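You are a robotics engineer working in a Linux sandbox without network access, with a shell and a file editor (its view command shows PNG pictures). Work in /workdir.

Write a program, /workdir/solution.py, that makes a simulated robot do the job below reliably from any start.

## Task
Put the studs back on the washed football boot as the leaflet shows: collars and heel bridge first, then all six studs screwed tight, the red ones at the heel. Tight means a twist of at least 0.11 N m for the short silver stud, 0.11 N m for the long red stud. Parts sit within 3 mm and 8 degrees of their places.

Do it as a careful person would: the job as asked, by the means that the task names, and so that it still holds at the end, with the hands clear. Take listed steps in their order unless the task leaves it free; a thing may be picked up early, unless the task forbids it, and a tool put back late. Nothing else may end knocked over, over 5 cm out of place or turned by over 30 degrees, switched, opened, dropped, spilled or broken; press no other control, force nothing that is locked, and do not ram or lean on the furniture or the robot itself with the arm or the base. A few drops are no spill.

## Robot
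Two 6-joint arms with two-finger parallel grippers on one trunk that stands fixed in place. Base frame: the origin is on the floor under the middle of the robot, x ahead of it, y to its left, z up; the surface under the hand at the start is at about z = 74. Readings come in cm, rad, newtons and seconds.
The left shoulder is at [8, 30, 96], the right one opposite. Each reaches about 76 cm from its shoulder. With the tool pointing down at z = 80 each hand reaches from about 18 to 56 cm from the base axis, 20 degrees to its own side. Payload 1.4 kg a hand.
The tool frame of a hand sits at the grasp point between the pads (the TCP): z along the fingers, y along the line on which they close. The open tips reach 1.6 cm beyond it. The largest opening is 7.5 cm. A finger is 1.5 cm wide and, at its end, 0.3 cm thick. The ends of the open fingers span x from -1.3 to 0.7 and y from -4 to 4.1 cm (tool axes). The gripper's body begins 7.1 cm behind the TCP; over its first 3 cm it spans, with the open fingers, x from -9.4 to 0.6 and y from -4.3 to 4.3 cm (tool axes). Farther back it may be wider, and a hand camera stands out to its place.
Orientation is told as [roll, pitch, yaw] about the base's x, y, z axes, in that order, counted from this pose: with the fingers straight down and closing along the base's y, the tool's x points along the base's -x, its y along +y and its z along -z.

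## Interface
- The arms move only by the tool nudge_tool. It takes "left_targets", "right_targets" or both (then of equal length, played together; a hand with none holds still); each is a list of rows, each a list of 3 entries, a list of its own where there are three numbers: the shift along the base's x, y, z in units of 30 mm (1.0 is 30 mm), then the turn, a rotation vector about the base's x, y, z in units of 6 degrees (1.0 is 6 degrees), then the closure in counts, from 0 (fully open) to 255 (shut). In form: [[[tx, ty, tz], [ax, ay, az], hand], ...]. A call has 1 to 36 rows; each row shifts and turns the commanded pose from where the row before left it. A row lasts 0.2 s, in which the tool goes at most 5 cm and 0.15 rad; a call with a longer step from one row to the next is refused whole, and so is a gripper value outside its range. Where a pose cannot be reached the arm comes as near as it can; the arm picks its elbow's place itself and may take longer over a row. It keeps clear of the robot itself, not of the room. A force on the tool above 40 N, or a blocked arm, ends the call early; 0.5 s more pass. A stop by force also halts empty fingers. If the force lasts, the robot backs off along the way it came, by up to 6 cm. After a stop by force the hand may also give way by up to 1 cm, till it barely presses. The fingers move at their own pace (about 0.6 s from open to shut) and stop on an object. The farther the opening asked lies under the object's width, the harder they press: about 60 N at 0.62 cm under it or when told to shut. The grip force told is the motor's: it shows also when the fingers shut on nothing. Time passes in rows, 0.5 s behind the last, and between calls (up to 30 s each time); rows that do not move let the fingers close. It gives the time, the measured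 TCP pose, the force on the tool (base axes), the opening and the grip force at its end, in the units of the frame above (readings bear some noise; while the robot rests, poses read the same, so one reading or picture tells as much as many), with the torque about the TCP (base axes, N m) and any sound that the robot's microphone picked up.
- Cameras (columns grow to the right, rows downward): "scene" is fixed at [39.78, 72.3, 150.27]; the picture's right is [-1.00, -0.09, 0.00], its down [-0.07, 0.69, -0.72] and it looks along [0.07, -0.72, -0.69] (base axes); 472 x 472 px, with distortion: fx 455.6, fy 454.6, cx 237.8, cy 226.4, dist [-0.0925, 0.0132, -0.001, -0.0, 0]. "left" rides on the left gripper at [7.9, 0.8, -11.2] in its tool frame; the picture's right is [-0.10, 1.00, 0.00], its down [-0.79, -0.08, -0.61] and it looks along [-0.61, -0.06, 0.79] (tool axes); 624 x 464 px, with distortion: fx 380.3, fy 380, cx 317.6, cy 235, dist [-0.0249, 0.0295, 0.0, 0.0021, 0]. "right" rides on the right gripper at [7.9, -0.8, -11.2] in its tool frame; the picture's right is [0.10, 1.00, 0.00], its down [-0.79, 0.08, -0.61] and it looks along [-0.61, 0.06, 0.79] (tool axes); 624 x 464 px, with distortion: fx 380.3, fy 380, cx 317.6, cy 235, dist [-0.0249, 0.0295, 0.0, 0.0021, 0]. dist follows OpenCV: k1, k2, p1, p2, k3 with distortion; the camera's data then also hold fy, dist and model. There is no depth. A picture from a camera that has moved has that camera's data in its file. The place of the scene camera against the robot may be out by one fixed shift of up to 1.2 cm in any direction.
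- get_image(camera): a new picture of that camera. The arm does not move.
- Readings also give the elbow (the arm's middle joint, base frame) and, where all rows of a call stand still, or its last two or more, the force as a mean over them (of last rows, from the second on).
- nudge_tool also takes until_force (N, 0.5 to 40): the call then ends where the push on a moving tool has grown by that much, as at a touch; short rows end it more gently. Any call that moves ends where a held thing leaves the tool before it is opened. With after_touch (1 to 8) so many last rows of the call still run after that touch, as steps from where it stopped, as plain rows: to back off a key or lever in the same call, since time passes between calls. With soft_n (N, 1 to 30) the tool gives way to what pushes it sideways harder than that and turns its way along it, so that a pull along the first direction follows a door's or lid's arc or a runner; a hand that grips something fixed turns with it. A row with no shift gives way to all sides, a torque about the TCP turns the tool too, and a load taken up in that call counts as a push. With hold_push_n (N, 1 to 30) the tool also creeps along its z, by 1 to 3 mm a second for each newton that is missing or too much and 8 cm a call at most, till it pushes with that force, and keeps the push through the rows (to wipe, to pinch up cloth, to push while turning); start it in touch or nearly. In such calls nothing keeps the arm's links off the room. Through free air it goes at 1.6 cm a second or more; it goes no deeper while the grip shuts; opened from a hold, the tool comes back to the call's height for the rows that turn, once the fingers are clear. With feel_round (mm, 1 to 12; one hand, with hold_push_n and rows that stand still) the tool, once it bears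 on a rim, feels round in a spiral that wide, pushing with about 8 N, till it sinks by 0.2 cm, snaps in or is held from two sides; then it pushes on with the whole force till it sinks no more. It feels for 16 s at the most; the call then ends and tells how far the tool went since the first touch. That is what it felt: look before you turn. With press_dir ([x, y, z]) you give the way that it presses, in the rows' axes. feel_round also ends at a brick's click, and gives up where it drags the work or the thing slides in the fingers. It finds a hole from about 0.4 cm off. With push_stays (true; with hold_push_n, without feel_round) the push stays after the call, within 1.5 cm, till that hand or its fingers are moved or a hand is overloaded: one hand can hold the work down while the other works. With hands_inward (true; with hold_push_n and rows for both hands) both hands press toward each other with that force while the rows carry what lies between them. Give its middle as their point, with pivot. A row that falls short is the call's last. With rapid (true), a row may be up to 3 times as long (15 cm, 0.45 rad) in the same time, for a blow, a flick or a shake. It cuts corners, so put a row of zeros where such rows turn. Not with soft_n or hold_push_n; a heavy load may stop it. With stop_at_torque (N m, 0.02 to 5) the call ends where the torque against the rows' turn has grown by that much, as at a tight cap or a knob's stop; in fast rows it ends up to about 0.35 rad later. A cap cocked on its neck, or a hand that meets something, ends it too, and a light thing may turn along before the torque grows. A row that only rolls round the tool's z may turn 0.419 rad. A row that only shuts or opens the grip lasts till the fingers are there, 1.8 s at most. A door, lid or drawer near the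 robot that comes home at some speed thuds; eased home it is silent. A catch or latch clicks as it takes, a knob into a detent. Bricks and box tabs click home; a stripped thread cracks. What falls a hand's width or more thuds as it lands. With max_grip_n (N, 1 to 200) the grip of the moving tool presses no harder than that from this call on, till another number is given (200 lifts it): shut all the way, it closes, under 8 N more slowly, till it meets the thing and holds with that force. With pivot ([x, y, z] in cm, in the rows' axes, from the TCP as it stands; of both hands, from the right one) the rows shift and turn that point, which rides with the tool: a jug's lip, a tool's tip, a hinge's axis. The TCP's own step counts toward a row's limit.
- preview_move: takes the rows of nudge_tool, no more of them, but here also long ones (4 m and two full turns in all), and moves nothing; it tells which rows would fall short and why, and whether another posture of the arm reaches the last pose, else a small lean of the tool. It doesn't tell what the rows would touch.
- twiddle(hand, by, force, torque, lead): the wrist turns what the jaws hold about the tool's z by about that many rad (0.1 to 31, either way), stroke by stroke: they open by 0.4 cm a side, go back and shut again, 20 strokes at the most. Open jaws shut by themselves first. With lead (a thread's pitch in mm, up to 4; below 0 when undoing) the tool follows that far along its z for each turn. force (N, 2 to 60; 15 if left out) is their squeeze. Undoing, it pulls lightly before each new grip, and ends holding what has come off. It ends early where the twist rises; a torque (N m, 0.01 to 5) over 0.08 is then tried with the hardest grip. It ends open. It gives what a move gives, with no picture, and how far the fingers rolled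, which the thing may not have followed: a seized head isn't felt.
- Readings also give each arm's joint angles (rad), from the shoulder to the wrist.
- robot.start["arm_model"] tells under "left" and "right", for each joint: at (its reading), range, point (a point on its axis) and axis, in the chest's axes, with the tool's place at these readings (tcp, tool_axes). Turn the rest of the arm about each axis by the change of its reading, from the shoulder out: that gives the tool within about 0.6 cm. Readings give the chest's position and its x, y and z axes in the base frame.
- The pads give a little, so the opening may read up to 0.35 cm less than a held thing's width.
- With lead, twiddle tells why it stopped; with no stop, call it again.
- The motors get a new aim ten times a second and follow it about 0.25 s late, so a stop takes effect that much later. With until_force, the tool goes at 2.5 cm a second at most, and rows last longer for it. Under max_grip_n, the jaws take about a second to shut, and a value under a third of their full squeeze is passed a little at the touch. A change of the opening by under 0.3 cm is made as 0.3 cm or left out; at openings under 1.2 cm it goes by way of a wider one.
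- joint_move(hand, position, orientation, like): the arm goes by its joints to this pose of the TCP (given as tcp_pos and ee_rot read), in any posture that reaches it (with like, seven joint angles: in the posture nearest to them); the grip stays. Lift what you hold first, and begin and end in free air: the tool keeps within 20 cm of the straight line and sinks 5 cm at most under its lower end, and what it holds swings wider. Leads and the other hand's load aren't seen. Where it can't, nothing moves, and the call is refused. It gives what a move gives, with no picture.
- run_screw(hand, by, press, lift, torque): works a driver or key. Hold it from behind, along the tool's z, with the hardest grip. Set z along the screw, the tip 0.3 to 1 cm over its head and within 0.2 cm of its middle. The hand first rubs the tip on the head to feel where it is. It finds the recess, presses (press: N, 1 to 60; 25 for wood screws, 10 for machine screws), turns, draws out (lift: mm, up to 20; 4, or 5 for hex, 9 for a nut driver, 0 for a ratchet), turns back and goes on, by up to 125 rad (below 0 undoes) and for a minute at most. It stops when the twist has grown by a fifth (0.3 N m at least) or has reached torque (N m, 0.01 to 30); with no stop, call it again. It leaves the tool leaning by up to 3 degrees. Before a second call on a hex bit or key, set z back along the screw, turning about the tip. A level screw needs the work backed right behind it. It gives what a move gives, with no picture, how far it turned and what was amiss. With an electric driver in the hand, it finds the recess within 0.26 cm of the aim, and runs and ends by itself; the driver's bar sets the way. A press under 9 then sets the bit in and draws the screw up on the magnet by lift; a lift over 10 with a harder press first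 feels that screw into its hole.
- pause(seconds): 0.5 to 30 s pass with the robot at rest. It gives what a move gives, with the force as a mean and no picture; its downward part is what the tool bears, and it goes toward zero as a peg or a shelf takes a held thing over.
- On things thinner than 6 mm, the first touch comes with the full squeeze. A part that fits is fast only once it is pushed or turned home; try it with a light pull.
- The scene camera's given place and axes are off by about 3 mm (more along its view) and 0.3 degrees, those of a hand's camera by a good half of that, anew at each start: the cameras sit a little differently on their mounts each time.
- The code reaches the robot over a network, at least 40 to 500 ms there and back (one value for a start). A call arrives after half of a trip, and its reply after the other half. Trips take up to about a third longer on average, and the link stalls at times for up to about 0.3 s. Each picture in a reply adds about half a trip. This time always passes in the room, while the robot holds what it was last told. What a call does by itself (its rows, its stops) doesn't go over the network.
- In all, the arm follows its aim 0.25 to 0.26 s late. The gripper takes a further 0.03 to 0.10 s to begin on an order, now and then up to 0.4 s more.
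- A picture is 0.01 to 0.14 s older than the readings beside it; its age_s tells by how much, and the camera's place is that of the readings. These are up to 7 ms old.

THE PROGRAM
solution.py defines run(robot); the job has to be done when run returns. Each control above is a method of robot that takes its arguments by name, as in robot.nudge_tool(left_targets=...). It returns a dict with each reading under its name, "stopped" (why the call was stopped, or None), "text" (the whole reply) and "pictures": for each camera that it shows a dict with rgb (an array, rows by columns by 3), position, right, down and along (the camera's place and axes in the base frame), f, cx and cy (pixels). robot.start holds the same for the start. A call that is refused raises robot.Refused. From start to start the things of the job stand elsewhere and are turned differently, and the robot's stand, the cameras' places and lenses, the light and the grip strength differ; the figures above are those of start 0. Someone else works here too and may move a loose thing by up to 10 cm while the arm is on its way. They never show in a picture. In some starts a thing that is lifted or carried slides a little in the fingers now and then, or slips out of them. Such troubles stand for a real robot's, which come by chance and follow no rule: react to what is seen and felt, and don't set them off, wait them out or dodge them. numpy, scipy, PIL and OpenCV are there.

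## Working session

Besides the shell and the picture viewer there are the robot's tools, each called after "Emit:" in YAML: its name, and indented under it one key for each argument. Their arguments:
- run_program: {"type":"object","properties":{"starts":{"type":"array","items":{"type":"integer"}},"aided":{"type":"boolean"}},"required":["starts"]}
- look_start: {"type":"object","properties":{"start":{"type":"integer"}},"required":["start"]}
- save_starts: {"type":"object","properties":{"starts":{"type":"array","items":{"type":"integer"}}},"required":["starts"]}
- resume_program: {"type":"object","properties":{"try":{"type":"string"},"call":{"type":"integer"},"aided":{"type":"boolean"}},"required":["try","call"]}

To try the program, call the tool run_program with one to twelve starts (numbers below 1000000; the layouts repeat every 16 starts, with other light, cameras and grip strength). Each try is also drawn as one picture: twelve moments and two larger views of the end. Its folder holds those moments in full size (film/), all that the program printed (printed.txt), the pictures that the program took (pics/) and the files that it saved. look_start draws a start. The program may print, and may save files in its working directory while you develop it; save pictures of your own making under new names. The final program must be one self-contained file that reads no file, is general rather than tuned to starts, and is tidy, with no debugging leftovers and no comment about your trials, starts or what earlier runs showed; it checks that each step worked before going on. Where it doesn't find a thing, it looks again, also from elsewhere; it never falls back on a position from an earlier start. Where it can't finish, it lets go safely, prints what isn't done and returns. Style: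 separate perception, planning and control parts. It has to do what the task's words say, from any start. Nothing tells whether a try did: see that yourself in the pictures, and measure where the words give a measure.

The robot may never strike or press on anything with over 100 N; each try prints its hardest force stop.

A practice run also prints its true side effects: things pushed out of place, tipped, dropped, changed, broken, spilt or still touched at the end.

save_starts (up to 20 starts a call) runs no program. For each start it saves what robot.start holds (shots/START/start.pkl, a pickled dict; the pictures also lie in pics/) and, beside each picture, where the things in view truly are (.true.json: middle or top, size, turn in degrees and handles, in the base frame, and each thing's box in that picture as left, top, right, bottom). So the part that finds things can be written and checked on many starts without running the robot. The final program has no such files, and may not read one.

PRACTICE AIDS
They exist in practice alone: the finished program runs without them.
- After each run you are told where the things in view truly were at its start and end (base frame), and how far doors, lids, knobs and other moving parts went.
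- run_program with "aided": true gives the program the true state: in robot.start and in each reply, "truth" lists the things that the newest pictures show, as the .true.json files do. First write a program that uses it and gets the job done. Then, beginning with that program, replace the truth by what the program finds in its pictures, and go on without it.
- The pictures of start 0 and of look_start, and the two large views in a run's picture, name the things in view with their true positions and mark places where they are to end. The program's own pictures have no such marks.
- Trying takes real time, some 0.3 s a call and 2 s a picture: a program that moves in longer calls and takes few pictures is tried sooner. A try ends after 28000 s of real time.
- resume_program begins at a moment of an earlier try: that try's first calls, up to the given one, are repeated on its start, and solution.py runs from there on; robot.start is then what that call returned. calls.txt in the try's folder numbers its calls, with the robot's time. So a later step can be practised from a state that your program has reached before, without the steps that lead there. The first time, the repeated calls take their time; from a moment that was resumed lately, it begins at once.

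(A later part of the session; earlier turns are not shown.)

```bash
cd /workdir; cat src/a_geometry.py src/b_models.py src/c_vision.py
```

```text
import contextlib
import itertools
import re
from collections import Counter, namedtuple

import cv2
import numpy as np
from scipy import ndimage
from scipy.linalg import block_diag
from scipy.signal import find_peaks
from scipy.spatial import ConvexHull

# =============================================================================
# Geometry and kinematics (cm, rad)
# =============================================================================

UP = np.array([0.0, 0.0, 1.0])
DEG = np.pi / 180
SIDES = ("left", "right")
TOOL_DOWN = np.diag([-1.0, 1.0, -1.0])


def rot_x(a):
    c, s = np.cos(a), np.sin(a)
    return np.array([[1, 0, 0], [0, c, -s], [0, s, c]])


def rot_y(a):
    c, s = np.cos(a), np.sin(a)
    return np.array([[c, 0, s], [0, 1, 0], [-s, 0, c]])


def rot_z(a):
    c, s = np.cos(a), np.sin(a)
    return np.array([[c, -s, 0], [s, c, 0], [0, 0, 1]])


def rot_exp(vector):
    return cv2.Rodrigues(np.asarray(vector, float))[0]


def rot_log(R):
    w = np.array([R[2, 1] - R[1, 2], R[0, 2] - R[2, 0], R[1, 0] - R[0, 1]]) / 2
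    sine, cosine = np.linalg.norm(w), (np.trace(R) - 1) / 2
    if sine < 1e-6 and cosine < 0:
        return cv2.Rodrigues(R)[0].ravel()
    return w * np.arctan2(sine, cosine) / max(sine, 1e-12)


def wrap(angle, period=2 * np.pi):
    return (angle + period / 2) % period - period / 2


def heading(angle):
    return np.array([np.cos(angle), np.sin(angle), 0.0])


def bearing(vector):
    return np.arctan2(vector[1], vector[0])


def level_gap(a, b):
    return np.hypot(a[0] - b[0], a[1] - b[1])


class Pose:
    """A rigid placement: position p and rotation R."""

    def __init__(self, p=(0, 0, 0), R=None):
        self.p = np.array(p, float)
        self.R = np.eye(3) if R is None else R

    def __matmul__(self, other):
        return Pose(self.p + self.R @ other.p, self.R @ other.R)

    def inverse(self):
        return Pose(-self.R.T @ self.p, self.R.T)

    def apply(self, points):
        return np.asarray(points, float) @ self.R.T + self.p

    def local(self, points):
        return (np.asarray(points, float) - self.p) @ self.R

    def shifted(self, shift):
        return Pose(self.p + shift, self.R)

    def turned(self, R, about):
        return Pose(about + R @ (self.p - about), R @ self.R)

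    def twisted(self, twist):
        return Pose(self.p + twist[:3], rot_exp(twist[3:]) @ self.R)

    def twist_to(self, other):
        return np.r_[other.p - self.p, rot_log(other.R @ self.R.T)]


def tool_rotation(yaw, tilt, roll=0.0):
    """Fingers tilted forward from straight down, toward the bearing yaw."""
    return rot_z(yaw) @ rot_y(-tilt) @ rot_z(roll) @ TOOL_DOWN


def pinch(point, yaw, tilt):
    """The tool's pose with the fingers' ends on both sides of a point and no lower than it."""
    R = tool_rotation(yaw, tilt)
    corners = np.array([[0.6, 0, 1.56], [-0.37, 0, 1.56]]) @ R.T
    middle = R @ [0.11 + 0.37 * np.clip(tilt / (30 * DEG), -0.25, 1), 0, 1.56]
    return Pose(np.array(point, float) - [middle[0], middle[1], corners[:, 2].min()], R)


class Kinematics:
    """Closed-form model of one arm: swing, shoulder, elbow, wrist pitch, wrist yaw, roll."""

    SHOULDER_OUT, UPPER_ARM, WRIST_LINK = 2.0, 26.4, 7.4
    FOREARM = np.array([24.5, 0.0, 6.0])
    FLANGE = np.array([[0.0, 0, 1], [0, 1, 0], [-1, 0, 0]])
    WRIST_TO_TCP = np.array([4.4, 0.0, 16.635])
    LOW = np.array([-2.5, -1.5, 0.36, -1.51, -1.51, -2.03])
    HIGH = np.array([2.5, 2.03, 3.0, 1.51, 1.51, 2.03])

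    def __init__(self, side):
        self.base = np.array([6.0, 30.0 if side == "left" else -30.0, 96.0])

    def chain(self, q):
        """The tool's pose, and a point on each joint's axis with that axis."""
        R = rot_z(q[0])
        shoulder, across = self.base + R[:, 0] * self.SHOULDER_OUT, R[:, 1]
        R = R @ rot_y(q[1])
        elbow = shoulder + R[:, 2] * self.UPPER_ARM
        R = R @ rot_y(q[2] - np.pi / 2)
        wrist = elbow + R @ self.FOREARM
        R = R @ rot_y(q[3])
        hand, yaw_axis = wrist + R[:, 0] * self.WRIST_LINK, R[:, 2]
        R = R @ rot_z(q[4]) @ rot_x(q[5]) @ self.FLANGE
        points = np.array([self.base, shoulder, elbow, wrist, hand, hand])
        axes = np.array([UP, across, across, across, yaw_axis, R[:, 2]])
        return Pose(hand + R @ self.WRIST_TO_TCP, R), points, axes

    def forward(self, q):
        return self.chain(q)[0]

    def solve(self, pose, least_bend=0.0):
        """Joint angles for a pose; beyond reach, those of the arm stretched toward it."""
        hand = pose.p - pose.R @ self.WRIST_TO_TCP - self.base
        swing = bearing(hand)
        M = rot_z(-swing) @ pose.R @ self.FLANGE.T
        pitch = np.arctan2(-M[2, 0], M[0, 0])
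        out = np.hypot(*hand[:2]) - self.SHOULDER_OUT - self.WRIST_LINK * np.cos(pitch)
        rise = hand[2] + self.WRIST_LINK * np.sin(pitch)
        a, b = self.UPPER_ARM, np.linalg.norm(self.FOREARM)
        bend = np.arccos(np.clip((out**2 + rise**2 - a * a - b * b) / (2 * a * b), -1, np.cos(least_bend)))
        shoulder = np.arctan2(out, rise) - np.arctan2(b * np.sin(bend), a + b * np.cos(bend))
        elbow = bend + np.arctan2(self.FOREARM[2], self.FOREARM[0])
        return np.array([swing, shoulder, elbow, pitch - shoulder - elbow + np.pi / 2,
                         np.arcsin(np.clip(M[1, 0], -1, 1)), np.arctan2(-M[1, 2], M[1, 1])])

    def attainable(self, pose):
        """The pose itself, or one that is drawn in and turned as far as the reach and the joints' ranges ask."""
        for _ in range(4):
            q = self.solve(pose, least_bend=0.27)
            kept = np.clip(q, self.LOW + 0.01, self.HIGH - 0.01)
            if np.array_equal(q, kept):
                break
            pose = Pose(pose.p, self.forward(kept).R)
        return self.forward(kept)

    def spare_reach(self, q):
        bend = q[2] - np.arctan2(self.FOREARM[2], self.FOREARM[0])
        return (self.UPPER_ARM + np.linalg.norm(self.FOREARM)) * (1 - np.cos(bend / 2))

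    def ease(self, q):
        """1 or more well inside the joints' ranges and the reach, below 0 outside."""
        return min(np.min(q - self.LOW) / 0.2, np.min(self.HIGH - q) / 0.2, (self.spare_reach(q) - 0.4) / 1.8)

    def links(self, q):
        """Spheres (x, y, z, radius) that fill the arm from the middle of the upper arm to the wrist."""
        _, points, axes = self.chain(q)
        centres = np.vstack([np.linspace(points[1], points[2], 6)[3:], np.linspace(points[2], points[3], 7)[1:],
                             points[4], points[4] + 4.5 * axes[4]])
        return np.c_[centres, [4.0] * 9 + [3.4] * 2]

    def error_basis(self, q):
        """Tool twists for joint offsets, a skewed gripper mount and sag, in units of their spread."""
        tool, points, axes = self.chain(q)
        joints = np.c_[np.cross(axes, tool.p - points), axes].T
        mount = np.kron(np.eye(2), tool.R)
        weight_at = points[5] + 7 * tool.R[:, 2]
        load = np.sum(axes * np.cross(weight_at - points, -UP), axis=1) / 30
        return np.c_[joints * [0.02, 0.015, 0.02, 0.04, 0.04, 0.04],
                     mount * [0.5, 0.5, 0.5, 0.04, 0.04, 0.04],
                     (joints * load)[:, 1:5] * [0.015, 0.02, 0.04, 0.04],
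                     np.eye(6) * [0.3, 0.3, 0.3, 0.006, 0.006, 0.006]]


ARMS = {side: Kinematics(side) for side in SIDES}

# =============================================================================
# Shapes of the things and of the hand
# =============================================================================

TABLE_Z = 74.0
SEAT_HEIGHT = 15.3              # the pads on the sole, above the table
COLLAR_HEIGHT = 1.0
BLOCK_HEIGHT = 2.0
SHANK_LENGTH = 1.1
HEX_HEIGHT = 0.72
SOCKETS = np.array([[2.0, 0, 0], [-2.0, 0, 0], [2.9, -12.8, 0], [-3.3, -12.8, 0],
                    [2.5, -18.8, 0], [-1.9, -18.8, 0]])
KIT = {"collar": 4, "bridge": 1, "silver stud": 4, "red stud": 2}
BLOCK_HOLES = np.array([[x, y, BLOCK_HEIGHT] for x in (-4.5, 0, 4.5) for y in (2.3, -2.3)])
FINGER_END = np.array([0.3, 0.0, 1.56])


def lathe(*profile, sides=32, at=(0, 0)):
    """Points of a body of revolution, from (radius, height) pairs."""
    angles = np.arange(sides) * 2 * np.pi / sides
    return np.vstack([np.c_[at[0] + r * np.cos(angles), at[1] + r * np.sin(angles), np.full(sides, z)]
                      for r, z in profile])


def box(xs, ys, zs):
    return np.array(list(itertools.product(xs, ys, zs)), float)


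class Shape:
    """A union of convex pieces, with marks on its surface; hue names the colour by which it is told."""

    def __init__(self, hue, *pieces, marks=()):
        self.hue, self.pieces, self.marks = hue, pieces, marks
        self.faces = [np.unique(ConvexHull(piece).equations.round(4), axis=0) for piece in pieces]
        points = np.vstack(pieces)
        self.middle = (points.min(0) + points.max(0)) / 2
        self.radius = np.linalg.norm(points - self.middle, axis=1).max()

    def blocks(self, eye, points, grow, skip=None):
        """Which of the points are hidden from the eye (both in the shape's own frame)."""
        hidden = np.zeros(len(points), bool)
        for k, faces in enumerate(self.faces):
            start = faces[:, :3] @ eye + faces[:, 3] - grow
            slope = (points - eye) @ faces[:, :3].T
            t = -start / np.where(np.abs(slope) < 1e-9, 1e-9, slope)
            enter = np.where(slope < 0, t, 0).max(axis=1)
            leave = np.where(slope >= 0, t, 1).min(axis=1)
            hidden |= (enter < leave) if skip is None else (enter < leave) & (skip != k)
        return hidden

    def distance(self, points):
        """A lower bound on each point's distance from the shape."""
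        return np.min([(points @ f[:, :3].T + f[:, 3]).max(axis=1) for f in self.faces], axis=0)


FINGER_TIP = np.vstack([box((-0.37, 0.6), (0, 0.29), (1.56,)), box((-1.4, 0.6), (0, 0.52), (0.5,))])
FINGER_BLADE = np.vstack([box((-1.4, 0.6), (0, 0.6), (0.6,)), box((-4.2, 0.6), (0, 1.7), (-2.5,)),
                          box((-8.5, 0.6), (0, 2.6), (-5.6, -6.8))])
FINGERS = [(sign, Shape(hue, piece * [1, sign, 1]))
           for hue, piece in (("dark", FINGER_TIP), (None, FINGER_BLADE)) for sign in (1, -1)]
PALM = Shape(None, box((-9.4, 0.6), (-5.0, 5.0), (-5.5, -10.0)))


def gripper_parts(width):
    return [(shape, Pose([0, sign * width / 2, 0])) for sign, shape in FINGERS] + [(PALM, Pose())]


def hand_spheres(width):
    """Spheres (x, y, z, radius) in tool axes that fill fingers, palm, wrist and camera."""
    finger = np.array([[0.1, 0.15, 1.0, 0.3], [-0.4, 0.3, -0.3, 0.7], [-0.5, 0.8, -2.5, 1.0], [-3.0, 0.8, -2.6, 1.0],
                       [-0.7, 1.3, -5.6, 1.3], [-4.0, 1.3, -5.6, 1.3], [-7.2, 1.3, -6.0, 1.3], [-8.7, 0.6, -6.3, 0.7],
                       [-8.7, 2.1, -6.3, 0.7]]) + [0, width / 2, 0, 0]
    body = [[x, y, -8.5, 2.0] for x in (-7.4, -4.4, -1.4) for y in (-2.8, 2.8)] + [[-4.4, 0, -12.5, 3.2]]
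    body += [[-8.5, y, -7.6, 1.0] for y in (-3.7, -1.3, 1.3, 3.7)]
    camera = [[2.0, 0, -12.5, 0.8], [5.0, 0, -12.5, 0.8], [8.5, 0.8, -12.0, 1.4], [8.5, -0.8, -12.0, 1.4]]
    return np.vstack([finger, finger * [1, -1, 1, 1], body, camera])


def slab(low, high, *discs):
    return np.vstack([lathe((r, low), (r, high), sides=12, at=(x, y)) for x, y, r in discs])


BOSS = Shape("brass", lathe((0.46, 0.4), (0.36, 0.5)))
COLLAR = Shape("yellow", lathe((1.01, 0), (1.06, 0.06), (1.06, 0.8), (0.83, COLLAR_HEIGHT)))
RING = Shape("white", lathe((1.02, 0), (1.06, 0.05), (1.06, 0.8), (0.87, COLLAR_HEIGHT)),
             marks=[lathe(circle) for circle in ((1.06, 0.8), (0.87, COLLAR_HEIGHT), (0.43, COLLAR_HEIGHT))])
BAR = Shape(None, box((-1, 1), (-0.6, 0.6), (0, 0.85)))
SILVER_HEAD = Shape(None, lathe((0.7, 0), (0.7, HEX_HEIGHT), (0.3, 1.2), sides=16))
SHANK = lathe((0.23, 0), (0.23, 0.08 - SHANK_LENGTH), (0.17, 0.02 - SHANK_LENGTH), sides=12)
SILVER_CAP = lathe((0.7, HEX_HEIGHT), (0.55, 1.04), (0.25, 1.26), sides=12)
RED_CAP = lathe((0.63, HEX_HEIGHT), (0.45, 1.6), (0.3, 1.65), sides=12)
RED_HEAD = Shape("red", lathe((0.72, 0), (0.72, HEX_HEIGHT), sides=16), RED_CAP)
WHOLE_SILVER_STUD = Shape("white", SHANK, lathe((0.74, 0), (0.74, HEX_HEIGHT), sides=16), SILVER_CAP, marks=[lathe((0.74, 0))])
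STUD_FACETS = {kind: [ConvexHull(piece) for piece in (SHANK, lathe((0.76, 0), (0.76, HEX_HEIGHT), sides=6), cap)]
               for kind, cap in (("silver stud", SILVER_CAP), ("red stud", RED_CAP))}
HEX_MIDDLE = HEX_HEIGHT / 2 * UP
BLOCK = Shape("wood", slab(0, BLOCK_HEIGHT, *[(x, y, 0.4) for x in (-6.1, 6.1) for y in (-3.8, 3.8)]))
BOOT = Shape(None,
             np.vstack([slab(-2.2, -0.3, (0, 0.3, 3.9), (-0.2, -13, 5.0), (0.3, -19.7, 4.2)),
                        slab(-8.6, -8.5, (0, 0.4, 3.4), (0, -5, 3.0)), slab(-5.1, -5, (0, -19, 2.8))]),
             box((-5.5, 5.5), (3.2, -21.4), (-SEAT_HEIGHT, 1.2 - SEAT_HEIGHT)),
             lathe((3.0, -14.3), (1.5, -8), sides=8, at=(0, -2)), lathe((1.3, -14.3), (1.3, -4), sides=8, at=(0, -18.7)))
BOOT_MIDDLE = np.array([0.0, -9.5, 0.0])
LEAFLET = Shape(None, np.array([[x, y, z] for x, z in ((0, 0), (15.3, 26.5), (19.3, 0)) for y in (-21.0, 21.0)]))
PAGE_SHADES = np.array([[int(shade) for shade in row] for row in """
    878777788777788788899  878777788778888878899  799997898568998789978  868999999999999999999
    722348979999989998999  733336555699879866679  865346444477555655557  899986444477455555556
    888887666788655666568  689858779999988788889  899887333557999999999  888888322323575555469
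    887788323323653222227  865567433333874334459  754446876434889999999  765556777777778888888
    """.split()], float).ravel()
PAGE_POINTS = np.array([[15.3 * up, y, 26.5 * up] for up in np.arange(15.5, 0, -1) / 16 for y in range(20, -21, -2)])
PLATFORM = Shape(None, box((-12, 17), (-42, 42), (83, 87.5)), box((-12, -2), (-5, 5), (87, 150)),
                 *[lathe((6.6, 87), (6.6, 101), sides=12, at=arm.base) for arm in ARMS.values()])
SHAPES = {"collar": [(COLLAR, Pose())], "silver stud": [(SILVER_HEAD, Pose())], "red stud": [(RED_HEAD, Pose())],
          "bridge": [(RING, Pose([2, 0, 0])), (RING, Pose([-2, 0, 0])), (BAR, Pose())]}
HELD_SHAPES = {**SHAPES, "silver stud": [(WHOLE_SILVER_STUD, Pose())]}


def resting(kind, place, yaw):
    """The pose of a part that rests on the table; a stud lies on its side with its head toward the yaw."""
    ground = Pose([*place[:2], TABLE_Z], rot_z(yaw))
    return ground @ Pose([-HEX_HEIGHT / 2, 0, 0.67], rot_y(np.pi / 2)) if kind in STUD_FACETS else ground

# =============================================================================
# Perception: pictures
# =============================================================================

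class Picture:
    """One picture with its lens, and colour maps made from it on demand."""

    def __init__(self, data):
        self.focal = np.array([data["f"], data.get("fy", data["f"])], float)
        self.centre = np.array([data["cx"], data["cy"]], float)
        self.dist = np.array(data.get("dist", np.zeros(5)), float)
        u, _, v = np.linalg.svd(np.array([data["right"], data["down"], data["along"]], float).T)
        self.told = Pose(data["position"], u @ v)
        rgb = np.asarray(data["rgb"], np.float32)[..., :3]
        self.size = np.array(rgb.shape[1::-1])
        grey = rgb.mean(axis=2)
        mid = (grey > 45) & (grey < 215)
        cast = np.median(rgb[mid] / grey[mid, None], axis=0) if mid.any() else np.ones(3, np.float32)
        self.rgb = cv2.GaussianBlur(rgb / cast, (0, 0), 0.6)
        self.grey = self.rgb.mean(axis=2)
        self.maps = {}

    def project(self, camera, points):
        """Pixels of world points; those behind or far beside the camera land far outside."""
        q = camera.local(np.atleast_2d(points))
        xy = q[:, :2] / np.maximum(q[:, 2:], 1e-3)
        xy[q[:, 2] < 0.5] = 9.0
        x, y = np.clip(xy, -1.5, 1.5).T
        k1, k2, p1, p2, k3 = self.dist
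        rr = np.minimum(x * x + y * y, 2.0)
        gain = 1 + rr * (k1 + rr * (k2 + rr * k3))
        bent = xy * gain[:, None] + np.c_[2 * p1 * x * y + p2 * (rr + 2 * x * x),
                                          p1 * (rr + 2 * y * y) + 2 * p2 * x * y]
        return bent * self.focal + self.centre

    def pixel_rate(self, camera, points):
        """Change of each point's pixel with its world position (n x 2 x 3)."""
        here = self.project(camera, points)
        return np.stack([(self.project(camera, points + step) - here) / 1e-3
                         for step in 1e-3 * np.eye(3)], axis=2)

    def rays(self, camera, pixels):
        lens = np.array([[self.focal[0], 0, self.centre[0]], [0, self.focal[1], self.centre[1]], [0, 0, 1]])
        xy = cv2.undistortPoints(np.array(pixels, float).reshape(-1, 1, 2), lens, self.dist).reshape(-1, 2)
        rays = np.c_[xy, np.ones(len(xy))] @ camera.R.T
        return rays / np.linalg.norm(rays, axis=1, keepdims=True)

    def on_level(self, camera, pixels, z):
        rays = self.rays(camera, pixels)
        return camera.p + rays * ((z - camera.p[2]) / np.minimum(rays[:, 2:], -1e-3))

    def contains(self, pixels, border=4):
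        return np.all((pixels >= border) & (pixels < self.size - border), axis=1)

    def colour(self, hue):
        """Two maps of a hue: one that drops by about 1 across its outline, one linear in light."""
        if hue not in self.maps:
            r, g, b = np.moveaxis(self.rgb, 2, 0)
            if hue == "yellow":
                maps = np.clip(((g - b) / (g + 20) - 0.06) / 0.14, 0, 1), g - b
            elif hue == "brass":
                maps = np.log(np.maximum(r - b, 0) + 25) / 0.8, r - 0.9 * b
            elif hue == "red":
                maps = np.clip(((r - g) / (r + 20) - 0.3) / 0.2, 0, 1), r - 1.3 * g
            elif hue == "wood":
                maps = np.clip(((r - b) / (r + 20) - 0.12) / 0.18, 0, 1), r - b
            elif hue == "white":
                maps = np.log(self.grey + 20) / 0.2, self.grey
            else:
                maps = -np.log(self.grey + 20) / 0.3, -self.grey
            self.maps[hue] = maps
        return self.maps[hue]


def sample(image, pixels):
    flat = np.asarray(pixels, float).reshape(-1, 2)
    values = ndimage.map_coordinates(image, flat.T[::-1], order=1, mode="nearest")
    return values.reshape(np.shape(pixels)[:-1])


def peak(scores):
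    """The place of a map's highest score, counted from the map's middle, and that score."""
    v, u = np.unravel_index(scores.argmax(), scores.shape)
    return np.array([u, v], float) - len(scores) // 2, float(scores[v, u])


class Outline:
    """Points along the visible silhouette and marks of a shape, with their pixels and outward normals."""

    def __init__(self, picture, camera, shape, pose, covers=()):
        points, normals, owners = [np.zeros((0, 3))], [np.zeros((0, 2))], [np.zeros(0)]
        for k, piece in enumerate((*shape.pieces, *shape.marks)):
            if camera.local(pose.apply(piece))[:, 2].min() < 1.5:
                continue
            pixels = picture.project(camera, pose.apply(piece))
            ring = cv2.convexHull(pixels.astype(np.float32), returnPoints=False).ravel()
            after = np.roll(ring, -1)
            edges = pixels[after] - pixels[ring]
            lengths = np.linalg.norm(edges, axis=1) + 1e-9
            ends = np.cumsum(lengths)
            n = int(np.clip(ends[-1] / 2.5, 12, 32 + ends[-1] / 40))
            along = (np.arange(n) + 0.5) / n * ends[-1]
            i = np.searchsorted(ends, along)
            part = 1 - (ends[i] - along) / lengths[i]
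            points.append(piece[ring[i]] + part[:, None] * (piece[after[i]] - piece[ring[i]]))
            normals.append(edges[i, ::-1] * [1, -1] / lengths[i, None])
            owners.append(np.full(n, k))
        self.points, self.normals, owners = np.vstack(points), np.vstack(normals), np.concatenate(owners)
        eye = pose.local(camera.p)
        self.keep(~np.where(owners < len(shape.pieces), shape.blocks(eye, eye + 1.5 * (self.points - eye), 0.04, owners),
                            shape.blocks(eye, self.points, -0.03)))
        self.whole = max(len(self.points), 1)
        world = pose.apply(self.points)
        seen = picture.contains(picture.project(camera, world), 6)
        for cover, place in covers:
            seen &= ~cover.blocks(place.local(camera.p), place.local(world), 0.05)
        self.keep(seen)
        self.pixels = picture.project(camera, pose.apply(self.points))

    def keep(self, chosen):
        self.points, self.normals = self.points[chosen], self.normals[chosen]
        if hasattr(self, "pixels"):
            self.pixels = self.pixels[chosen]

    def matches(self, picture, hue, reach):
        """How many of the points lie on an edge of the hue, for each shift in the picture up to reach."""
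        pad = reach + 4
        share = np.pad(picture.colour(hue)[0], pad, mode="edge")
        total = np.zeros((2 * reach + 1,) * 2, np.float32)
        for pixel, normal in zip(self.pixels, self.normals):
            (u, v), (a, b) = (np.rint(pixel + side * normal).astype(int) + pad - reach for side in (-1.5, 2.5))
            drop = share[v:v + len(total), u:u + len(total)] - share[b:b + len(total), a:a + len(total)]
            total += np.clip(np.abs(drop) if hue == "white" else drop, -0.5, 1)
        return cv2.GaussianBlur(total, (0, 0), 1.0)

    def edges(self, picture, hue, reach):
        """How far out along each normal the true edge lies, and which edges are clear."""
        steps = np.arange(-reach - 3, reach + 3.01, 0.5)
        aside = self.normals[:, ::-1] * [1, -1]
        lines = self.pixels[:, None] + steps[:, None] * self.normals[:, None]
        share, strength = (np.mean([sample(image, lines + k * aside[:, None]) for k in (-1, 0, 1)], axis=0)
                           for image in picture.colour(hue))
        drop = ndimage.correlate1d(share, [0.25] * 4 + [0] + [-0.25] * 4, axis=1)
        sense = np.sign(drop) if hue == "white" else np.ones_like(drop)      # white may be lighter or darker
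        drop = np.minimum(drop * sense, 1.0)
        rough = np.argmax(np.where(np.abs(steps) <= reach, drop - 0.03 * np.abs(steps), -9), axis=1)
        fall = -np.gradient(strength, axis=1) * np.take_along_axis(sense, rough[:, None], axis=1)
        near = np.abs(steps - steps[rough, None] + 0.25) <= 2.3
        fall = np.maximum(fall, 0) * near
        fall = np.maximum(fall - 0.5 * fall.max(axis=1, keepdims=True), 0) + 1e-9 * near
        return fall @ steps / fall.sum(axis=1), drop[np.arange(len(rough)), rough] > 0.35
```

```bash
cd /workdir; cat src/d_belief.py src/e_finding.py
```

```text
# =============================================================================
# Perception: one Kalman filter over the arms' errors and the places of things
# =============================================================================

Match = namedtuple("Match", "weight target rate shift")
MATCH_NOISE = np.eye(2) * 1.5**2


def carried(rate, lever):
    """Rate of a frame's twist, taken about a point that lies at lever from its origin."""
    return np.vstack([rate[:3] + np.cross(rate[3:].T, lever).T, rate[3:]])


class Belief:
    """Mean and covariance of all unknowns; each hand, camera and thing owns a slot in them."""

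    def __init__(self):
        self.mean, self.cov = np.zeros(0), np.zeros((0, 0))

    @property
    def state(self):
        return self.mean.copy(), self.cov.copy()

    def restore(self, state):
        self.mean, self.cov = state

    def new_slot(self, spread):
        first, count = len(self.mean), len(spread)
        self.mean, self.cov = np.pad(self.mean, (0, count)), np.pad(self.cov, (0, count))
        slot = slice(first, first + count)
        self.loosen(slot, spread)
        return slot

    def rate(self, slot, columns):
        rate = np.zeros((len(columns), len(self.mean)))
        rate[:, slot] = columns
        return rate

    def loosen(self, slot, spread, *directions):
        rows = np.vstack([np.diag(spread), *directions])
        self.cov[slot, slot] += rows.T @ rows

    def fade(self, slot, kept):
        self.mean[slot] *= kept
        self.cov[slot] *= kept
        self.cov[:, slot] *= kept

    def derive(self, slot, rate):
        """Restart a slot at zero, as uncertain as the given function of all unknowns."""
        change = np.eye(len(self.mean))
        change[slot] = rate
        self.mean[slot] = 0
        self.cov = change @ self.cov @ change.T

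    def correct(self, rate, miss, noise, prior=None):
        """Take in measurements that miss their prediction; with prior, as a step of an iteration."""
        mean, cov = prior or (self.mean, self.cov)
        gain = np.linalg.solve(rate @ cov @ rate.T + noise, rate @ cov).T
        self.mean = mean + gain @ (miss + rate @ (self.mean - mean))
        cov = cov - gain @ rate @ cov
        self.cov = (cov + cov.T) / 2


class Hand:
    """Where a tool truly is: its reading, the arm's smooth error, the swing joint's play, and a drift."""

    DRIFT = np.array([0.06] * 3 + [0.004] * 3)
    PLAY = 0.0028

    def __init__(self, belief, side):
        self.belief, self.side, self.model = belief, side, ARMS[side]
        self.errors = belief.new_slot(np.ones(22))
        self.drift = belief.new_slot(self.DRIFT)
        self.reading = self.q = self.basis = self.force = self.torque = None
        self.width = self.grip_force = self.slack = 0.0

    def read(self, reply):
        roll, pitch, yaw = reply[self.side + "_ee_rot"]
        self.move_to(Pose(reply[self.side + "_tcp_pos"], rot_z(yaw) @ rot_y(pitch) @ rot_x(roll) @ TOOL_DOWN))
        self.width, self.grip_force = reply[self.side + "_gripper_width"], reply[self.side + "_grip_force"]
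        self.force, self.torque = (np.array(reply[self.side + key], float) for key in ("_force", "_torque"))

    def move_to(self, reading):
        q = self.model.solve(reading)
        if self.reading is not None:
            step = self.reading.twist_to(reading)
            moved = np.linalg.norm(step[:3]) + 10 * np.linalg.norm(step[3:])
            kept = np.exp(-(moved + 3 * min(moved, 0.4)) / 10)
            self.belief.fade(self.drift, kept)
            self.belief.loosen(self.drift, self.DRIFT * np.sqrt(1 - kept**2))
            self.slack = np.clip(self.slack - (q[0] - self.q[0]), -self.PLAY, self.PLAY)
        self.reading, self.q, self.basis = reading, q, self.model.error_basis(q)

    @property
    def pose(self):
        twist = self.basis @ self.belief.mean[self.errors] + self.belief.mean[self.drift]
        return self.reading.twisted(twist).turned(rot_z(self.slack), self.model.base)

    def rate(self):
        return self.belief.rate(self.errors, self.basis) + self.belief.rate(self.drift, np.eye(6))

    def reading_for(self, pose):
        """What the motors will read when the tool truly is at the pose, the play aside."""
        reading = pose
        for _ in range(3):
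            error = self.model.error_basis(self.model.solve(reading)) @ self.belief.mean[self.errors]
            reading = pose.twisted(-error - self.belief.mean[self.drift])
        return reading

    def joints_for(self, pose):
        return self.model.solve(self.reading_for(pose))

    def pose_at(self, q):
        return self.model.forward(q).twisted(self.model.error_basis(q) @ self.belief.mean[self.errors])

    def body(self, q, spheres):
        """The arm's spheres at these joint readings, after those that are given in tool axes."""
        return np.vstack([np.c_[self.pose_at(q).apply(spheres[:, :3]), spheres[:, 3]], self.model.links(q)])


class Thing:
    """A rigid body or camera that stands in the room or rides on a holder; parts are (shape, place) pairs."""

    def __init__(self, belief, pose, spread, parts=(), holder=None):
        self.belief, self.nominal, self.parts, self.holder = belief, pose, parts, holder
        self.slot = belief.new_slot(spread)

    @property
    def local(self):
        return self.nominal.twisted(self.belief.mean[self.slot])

    @property
    def pose(self):
        return self.holder.pose @ self.local if self.holder else self.local

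    def rate(self):
        if not self.holder:
            return self.belief.rate(self.slot, np.eye(6))
        base = self.holder.pose
        return (self.belief.rate(self.slot, np.kron(np.eye(2), base.R))
                + carried(self.holder.rate(), base.R @ self.local.p))

    def hand_to(self, holder):
        """From now on it rides on the holder, or stands in the room if that is None."""
        pose, rate = self.pose, self.rate()
        if holder:
            base = holder.pose
            rate = np.kron(np.eye(2), base.R.T) @ (rate - carried(holder.rate(), pose.p - base.p))
            pose = base.inverse() @ pose
        self.belief.derive(self.slot, rate)
        self.nominal, self.holder = pose, holder

    def put(self, pose, spread, holder=None):
        """Forget what was known and assume the pose, given in the holder's frame."""
        self.belief.fade(self.slot, 0.0)
        self.belief.loosen(self.slot, spread)
        self.nominal, self.holder = pose, holder

    def solids(self):
        pose = self.pose
        return [(shape, pose @ place) for shape, place in self.parts]


class View:
    """A picture from a known camera; fits the outlines of things to it and so corrects the belief."""

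    def __init__(self, picture, camera, room, grippers, spheres):
        self.picture, self.camera, self.room, self.belief = picture, camera, room, camera.belief
        self.grippers, self.spheres = grippers, spheres

    def free(self, covers):
        """A mask of the pixels that show neither the robot nor any of these things."""
        picture, camera = self.picture, self.camera.pose
        free = np.ones(picture.grey.shape, np.uint8)
        for shape, pose in [solid for thing in (*self.grippers, *covers) if thing for solid in thing.solids()]:
            for piece in shape.pieces:
                points = pose.apply(piece)
                points = points[camera.local(points)[:, 2] > 0.6]
                if len(points) > 2:
                    cv2.fillConvexPoly(free, cv2.convexHull(np.int32(np.rint(picture.project(camera, points)))), 0)
        for *centre, radius in self.spheres:
            depth = camera.local(centre)[2]
            if depth > 2 * radius:
                pixel = np.rint(picture.project(camera, centre)[0])
                cv2.circle(free, (int(pixel[0]), int(pixel[1])), int(picture.focal[0] * (radius + 1.5) / depth), 0, -1)
        return cv2.erode(free, np.ones((7, 7), np.uint8), borderValue=0)

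    def outline(self, thing, part):
        shape, place = part
        covers = [solid for other in (*self.grippers, *self.room.things())
                  for solid, own in zip(other.solids(), other.parts) if (other, own) != (thing, part)]
        outline = Outline(self.picture, self.camera.pose, shape, thing.pose @ place, covers)
        return outline if len(outline.points) >= np.clip(0.3 * outline.whole, 8, 13) else None

    def pixel_rate(self, thing, points):
        """Change of the pixels of a thing's world points with all unknowns (n x 2 x unknowns)."""
        camera = self.camera.pose
        rate = carried(thing.rate(), camera.p - thing.pose.p) - self.camera.rate()
        slope = self.picture.pixel_rate(camera, points)
        return np.concatenate([slope, np.cross((points - camera.p)[:, None], slope)], axis=2) @ rate

    def tie(self, thing, points, pixels, noise=2.0):
        """Correct the belief so that points of a thing fall on these pixels."""
        prior = self.belief.state
        for _ in range(3):
            world = thing.pose.apply(points)
            miss = (pixels - self.picture.project(self.camera.pose, world)).ravel()
            self.belief.correct(np.vstack(self.pixel_rate(thing, world)), miss, np.eye(len(miss)) * noise**2, prior)

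    def candidates(self, targets):
        """The likeliest match of each target that shows within its uncertainty, the best first."""
        matches = []
        for thing, part in targets:
            outline = self.outline(thing, part)
            if outline:
                rate = self.pixel_rate(thing, (thing.pose @ part[1]).apply([part[0].middle]))[0]
                doubt = rate @ self.belief.cov @ rate.T + MATCH_NOISE
                reach = int(min(3.5 * np.sqrt(doubt.max()), 45))
                shifts = np.mgrid[-reach:reach + 1, -reach:reach + 1][::-1]
                oddness = np.einsum("ivu,ij,jvu->vu", shifts, np.linalg.inv(doubt), shifts)
                shift, score = peak(outline.matches(self.picture, part[0].hue, reach) / len(outline.points) - 0.012 * oddness)
                if score > 0.37:
                    matches.append(Match(score * min(len(outline.points), 24), (thing, part), rate, shift))
        return sorted(matches, key=lambda match: -match.weight)

    def lock_on(self, targets):
        """Match one target after another, from the first match that explains most; gives those that were found."""
        prior, firsts = self.belief.state, self.candidates(targets)
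        best = ([], prior)
        for k in range(min(len(firsts), 4)):
            self.belief.restore(prior)
            found, pending = [], firsts[k:] + firsts[:k]
            while pending:
                found.append(pending[0])
                self.belief.correct(pending[0].rate, pending[0].shift, MATCH_NOISE)
                pending = self.candidates([match.target for match in pending[1:]])
            best = max(best, (found, self.belief.state), key=lambda chain: sum(match.weight for match in chain[0]))
            if len(found) == len(firsts):
                break
        self.belief.restore(best[1])
        return [match.target for match in best[0]]

    def edge_terms(self, thing, part, reach):
        outline = self.outline(thing, part)
        if not outline:
            return None
        miss, clear = outline.edges(self.picture, part[0].hue, reach)
        if clear.sum() < 6:
            return None
        points, normals, miss = outline.points[clear], outline.normals[clear], miss[clear]
        rate = np.einsum("ni,nij->nj", normals, self.pixel_rate(thing, (thing.pose @ part[1]).apply(points)))
        noise = np.diag(0.4**2 * (1 + (miss / (0.3 * reach))**2)) + 0.3**2 + 0.2**2 * normals @ normals.T
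        return rate, miss, noise, np.sum(np.abs(miss) < 1.2) / len(clear)

    def agreement(self, thing):
        """The share of a thing's visible outline that lies where it is believed to."""
        terms = [self.edge_terms(thing, part, 4) for part in thing.parts if part[0].hue]
        return max(term[3] if term else 0.0 for term in terms)

    def fit(self, *things):
        """Gives, for each thing, the shares of its parts' visible outlines that fit."""
        prior = self.belief.state
        found = self.lock_on([(thing, part) for thing in things for part in thing.parts if part[0].hue])
        for reach, least in ((4, 0), (3, 0), (2, 0.25), (2, 0.35)):
            terms = [(thing, *term) for thing, part in found for term in [self.edge_terms(thing, part, reach)]
                     if term and term[3] >= least]
            if not terms:
                self.belief.restore(prior)
                break
            _, rates, misses, noises, _ = zip(*terms)
            self.belief.correct(np.vstack(rates), np.concatenate(misses), block_diag(*noises), prior)
        return {thing: [term[4] for term in terms if term[0] is thing] for thing in things}

    def fit_widely(self, things, slot, *spreads):
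        """Fit with more doubt about one slot; the result is kept, and True given, only where an outline fits well."""
        prior = self.belief.state
        self.belief.loosen(slot, *spreads)
        good = any(share > 0.65 for shares in self.fit(*things).values() for share in shares)
        if not good:
            self.belief.restore(prior)
        return good

# =============================================================================
# Perception: finding things
# =============================================================================

Patch = namedtuple("Patch", "middle bearing length width window own surround whole")
Sighting = namedtuple("Sighting", "kind place bearing")
Cue = namedtuple("Cue", "kind lengths widths brightness whole alone")
CUES = {"yellow": Cue("collar", (1.6, 2.8), (0.8, 2.8), -9, 0.7, 0.35),
        "red": Cue("red stud", (1.2, 3.2), (0.9, 2.4), -9, 0.7, 0.7),
        "white": Cue("bridge", (5.0, 7.2), (1.5, 3.0), 0.45, 0.8, 0.6),
        "light and shade": Cue("silver stud", (1.1, 3.4), (0.5, 2.6), 0.3, 0.97, 0.7),
        "glint": Cue("silver stud", (0.5, 1.4), (0.3, 1.5), 0.35, 0.8, 0.4)}


class TopView:
    """A view redrawn from straight above on one level; clear marks the cells that nothing known hides."""

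    def __init__(self, view, centre, half, scale, covers):
        self.scale, self.corner = scale, np.array(centre, float) - [half, half, 0]
        picture, camera, count = view.picture, view.camera.pose, int(2 * half)
        cells = (np.stack(np.meshgrid(np.arange(count), np.arange(count)), axis=-1) + 0.5) * scale - 0.5
        pixels = picture.project(camera, self.place(cells.reshape(-1, 2))).reshape(count, count, 2)
        pixels = cv2.resize(pixels.astype(np.float32), None, fx=scale, fy=scale)
        self.eye = camera.p
        self.clear = cv2.remap(view.free(covers), pixels, None, cv2.INTER_NEAREST) > 0
        self.rgb = cv2.remap(picture.rgb, pixels, None, cv2.INTER_LINEAR)
        self.grey = self.rgb.mean(axis=2)

    def place(self, cells):
        cells = np.atleast_2d(cells)
        return self.corner + np.c_[(cells + 0.5) / self.scale, np.zeros(len(cells))]

    def cell(self, points):
        return (np.asarray(points)[..., :2] - self.corner[:2]) * self.scale - 0.5

    def blurred(self, image, sigma):
        return cv2.GaussianBlur(np.float32(image), (0, 0), sigma * self.scale)

    def typical(self, image, span):
        return cv2.medianBlur(np.clip(image, 0, 255).astype(np.uint8), int(span * self.scale) | 1).astype(np.float32)


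def find_sockets(view):
    """The boot's pose, with the numbers and pixels of the brass sockets that show; None where it doesn't."""
    top = TopView(view, [45, 0, TABLE_Z + SEAT_HEIGHT + BOSS.middle[2]], 64, 5, ())
    red, green, blue = np.moveaxis(top.rgb, 2, 0)
    warmth = np.clip(red - blue - 5, 0, 60) * (top.clear & (red > green) & (green > blue))
    glint = top.blurred(warmth, 0.35) - top.blurred(warmth, 1.0)
    dark = top.typical(top.grey, 3.5) < 0.8 * np.median(view.picture.grey[view.picture.grey > 70])
    rows, columns = np.nonzero((glint == ndimage.maximum_filter(glint, 9)) & (glint > 2) & dark & top.clear)
    order = np.argsort(-glint[rows, columns])[:24]
    places = top.place(np.c_[columns, rows][order])
    spots, pattern = places[:, 0] + 1j * places[:, 1], SOCKETS[:, 0] + 1j * SOCKETS[:, 1]
    sole = box(np.linspace(-2, 2, 5), np.linspace(-20, 1, 22), (0,))
    plain = np.float32(top.clear & (top.grey < 1.4 * top.typical(top.grey, 3.5) + 5) & dark)
    best, result = 0.0, None
    for (i, j), (a, b) in itertools.product(itertools.permutations(range(len(spots)), 2),
                                            ((0, 5), (1, 4), (0, 3), (1, 2), (2, 5), (3, 4))):
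        turn = (spots[j] - spots[i]) / (pattern[b] - pattern[a])
        if not 0.82 < abs(turn) < 1.22:
            continue
        origin = spots[i] - turn * pattern[a]
        gaps = np.abs(origin + turn * pattern[:, None] - spots)
        seen = gaps.min(axis=1) < 0.8
        score = np.sum(1.2 - gaps.min(axis=1)[seen])
        if seen.sum() >= 4 and score > best:
            pose = Pose([origin.real, origin.imag, TABLE_Z + SEAT_HEIGHT], rot_z(np.angle(turn)))
            cells = top.cell(Pose(pose.p, abs(turn) * pose.R).apply(sole))
            if sample(plain, cells).mean() > 0.9 * max(sample(np.float32(top.clear), cells).mean(), 0.4):
                pixels = view.picture.project(view.camera.pose, places[gaps.argmin(axis=1)[seen]])
                best, result = score, (pose, np.flatnonzero(seen), pixels)
    return result


def find_leaflet(view, near, covers):
    """The pose of the leaflet that stands behind a point, told by its print, and a score up to 1."""
    picture, camera, free = view.picture, view.camera.pose, view.free(covers)
    blur = 0.7 * picture.focal[0] / (np.linalg.norm(camera.p - near) + 20)
    light = cv2.GaussianBlur(picture.grey * free, (0, 0), blur) / (cv2.GaussianBlur(np.float32(free), (0, 0), blur) + 1e-3)

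    def poses(guesses):
        return [Pose([*near[:2], TABLE_Z], rot_z(yaw)) @ Pose([behind, aside, 0]) for yaw, behind, aside in guesses]

    def scores(guesses):
        pixels = picture.project(camera, np.vstack([pose.apply(PAGE_POINTS) for pose in poses(guesses)]))
        u, v = np.rint(np.clip(pixels, 0, picture.size - 1)).astype(int).T.reshape(2, len(guesses), -1)
        seen = free[v, u].astype(float)
        count = seen.sum(axis=1, keepdims=True) + 1e-6
        a, b = ((x - np.sum(x * seen, axis=1, keepdims=True) / count) * seen for x in (light[v, u], PAGE_SHADES))
        likeness = np.sum(a * b, axis=1) / np.sqrt(np.sum(a * a, axis=1) * np.sum(b * b, axis=1) + 1e-6)
        return likeness * np.minimum(count[:, 0] / 170, 1)

    step = np.array([5 * DEG, 2.0, 2.0])
    guesses = box(bearing(near) + step[0] * np.arange(-9, 10), np.arange(6, 31, 2), np.arange(-24, 25, 2))
    for _ in range(4):
        step = step / 2
        best = guesses[np.argsort(-scores(guesses))[:4]]
        guesses = (best[:, None] + box(*[(-1, 0, 1)] * 3) * step).reshape(-1, 3)
    return poses(best)[0], scores(best)[0]


def closed(mask, size):
    return cv2.morphologyEx(np.uint8(mask), cv2.MORPH_CLOSE, np.ones((size, size), np.uint8))


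def patches(top, mask, least):
    """Connected patches of a mask: middle, bearing, length, width and the patch's own cells and surround."""
    count, labels, stats, _ = cv2.connectedComponentsWithStats(np.uint8(mask))
    pad = int(1.5 * top.scale)
    for k in range(1, count):
        left, up, wide, high, area = stats[k]
        if area >= least * top.scale**2 and max(wide, high) < 25 * top.scale:
            window = np.s_[max(up - pad, 0):up + high + pad, max(left - pad, 0):left + wide + pad]
            own = ndimage.binary_fill_holes(labels[window] == k)
            rows, columns = np.nonzero(own)
            points = top.place(np.c_[columns + window[1].start, rows + window[0].start])
            spreads, axes = np.linalg.eigh(np.cov(points[:, :2].T))
            width, length = np.ptp(points[:, :2] @ axes, axis=0) + 1 / top.scale
            away = ndimage.distance_transform_edt(~own) / top.scale
            yield Patch(points.mean(axis=0), bearing(axes[:, 1]), length, width, window, own,
                        (away > 0.6) & (away < 1.4), top.clear[window][away < 0.4].mean())


def find_block(view, near, reach, covers):
    """The pose of the wooden block, where most of it shows."""
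    top = TopView(view, [*near[:2], TABLE_Z + BLOCK_HEIGHT * 0.6], reach + 8, 4, covers)
    red, green, blue = np.moveaxis(top.rgb, 2, 0)
    wood = closed(top.clear & (red - blue > 0.25 * (red + 20)) & (red > 1.1 * green), 7)
    best = None
    for patch in patches(top, wood, 70):
        _, (a, b), angle = cv2.minAreaRect(cv2.findNonZero(np.uint8(patch.own)))
        length, width = max(a, b) / top.scale, min(a, b) / top.scale
        if 11.5 < length < 17.5 and 7.2 < width < 12 and level_gap(patch.middle, near) < reach:
            best = Pose([*patch.middle[:2], TABLE_Z], rot_z(angle * DEG + (a < b) * np.pi / 2))
    return best


def stud_at(view, free, hole):
    """What stands in a hole of the block: a kind of stud or "nothing"; None where the view doesn't tell."""
    pixels = view.picture.project(view.camera.pose, hole + lathe((0.25, 0.7), (0.25, 0.9), (0.1, 1.0), sides=6))
    if sample(free, pixels).min() < 1:
        return None
    red, wood = (sample(view.picture.colour(hue)[0], pixels).mean() for hue in ("red", "wood"))
    return "red stud" if red > 0.5 else "nothing" if wood > 0.8 else "silver stud"


def find_parts(view, near, reach, covers):
    """Sightings (kind, place, bearing) of the small parts that lie on the table."""
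    top = TopView(view, [*near[:2], TABLE_Z + 0.6], reach + 6, 6, covers)
    if not top.clear.any():
        return []
    red, green, blue = np.moveaxis(top.rgb, 2, 0)
    table = np.median(top.grey[top.clear])
    around = (top.blurred(top.grey * top.clear, 2) + 1e-3 * table) / (top.blurred(top.clear, 2) + 1e-3)
    ground = top.typical(np.where(top.clear, top.grey, around), 7)
    contrast = np.log((top.grey + 10) / (ground + 10)) * top.clear
    colourful = np.ptp(top.rgb, axis=2) > 0.25 * (top.grey + 20)
    bare = top.clear & ~colourful & (np.abs(contrast) < 0.15) & (np.abs(np.log((ground + 1) / table)) < 0.6)
    masks = {"yellow": top.clear & (green - blue > 0.3 * (green + 20)) & (green > 0.72 * red),
             "red": top.clear & (red - green > 0.4 * (red + 20)),
             "white": closed((contrast > 0.17) & ~colourful, 5),
             "light and shade": closed((np.abs(contrast) > 0.17) & ~colourful, 5),
             "glint": closed((contrast > 0.2) & ~colourful, 5)}
    sightings = []
    for name, cue in CUES.items():
        for patch in patches(top, masks[name], 0.6 * cue.lengths[0] * cue.widths[0]):
            smear = 1.2 * level_gap(patch.middle, top.eye) / (top.eye[2] - TABLE_Z)
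            fits = (cue.lengths[0] < patch.length < cue.lengths[1] + smear and cue.widths[0] < patch.width < cue.widths[1] + smear / 2
                    and contrast[patch.window][patch.own].max() > cue.brightness)
            alone = bare[patch.window][patch.surround].sum() / max(top.clear[patch.window][patch.surround].sum(), 1)
            new = all(level_gap(patch.middle, other.place) > (3.2 if other.kind == "bridge" else 1.8) for other in sightings)
            if fits and new and patch.whole > cue.whole and alone > cue.alone and level_gap(patch.middle, near) < reach and smear < 2.6:
                sightings.append(Sighting(cue.kind, patch.middle * [1, 1, 0] + TABLE_Z * UP, patch.bearing))
    return sightings


def draw_stud(view, kind, pose, corner, size):
    """A stud with each facet in a shade of its own, as the view would show it on a square of pixels."""
    image, camera = np.zeros((size, size), np.float32), view.camera.pose
    eye, light = pose.local(camera.p), (0.7 * UP + 0.5 * camera.R[:, 0]) @ pose.R
    for k in (0, 1, 2) if eye[2] > 0 else (2, 1, 0):
        hull = STUD_FACETS[kind][k]
        corners = np.int32(np.rint(8 * (view.picture.project(camera, pose.apply(hull.points)) - corner)))
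        front = hull.equations @ [*eye, 1] > 0
        shades = (2.5, 1, 1)[k] + (0.3, 0.8, 0.3)[k] * hull.equations[:, :3] @ light
        for triangle, shade in zip(hull.simplices[front], shades[front]):
            cv2.fillConvexPoly(image, corners[triangle], shade, shift=3)
    return image


def edge_directions(image, sigma, faint):
    """Two channels that tell how the edges run, whichever of their sides is the lighter one."""
    down, right = np.gradient(cv2.GaussianBlur(image, (0, 0), sigma))
    slope = sigma * (right + 1j * down)
    doubled = slope**2 / (np.abs(slope)**2 + faint**2)
    return np.dstack([doubled.real, doubled.imag]).astype(np.float32)


def match_stud(view, kind, place, yaws):
    """A stud that lies near a place: its likeness up to 1, the yaw of its head, and the pixel of its hexagon."""
    picture, camera = view.picture, view.camera.pose
    scale = picture.focal[0] / np.linalg.norm(place - camera.p)
    pixel, half, reach = np.rint(picture.project(camera, place)), int(1.8 * scale), int(1.2 * scale)
    sigma = max(0.04 * scale, 0.7)
    light, free = (cv2.getRectSubPix(np.float32(image), (2 * (half + reach) + 1,) * 2, tuple(pixel[0])) for image in
                   (np.log(picture.grey + 20) + (kind == "red stud") * picture.colour("red")[0], view.free([])))
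    window = edge_directions(light, sigma, 0.03) * free[..., None]
    trials = []
    for yaw, roll in itertools.product(yaws, np.arange(0, 60, 15) * DEG):
        drawn = draw_stud(view, kind, resting(kind, place, yaw) @ Pose(R=rot_z(roll)), pixel - half, 2 * half + 1)
        shift, score = peak(cv2.matchTemplate(window, edge_directions(drawn, sigma, 0.05), cv2.TM_CCORR_NORMED))
        trials.append((score, yaw, picture.project(camera, place) + shift))
    return max(trials, key=lambda trial: trial[0])
```

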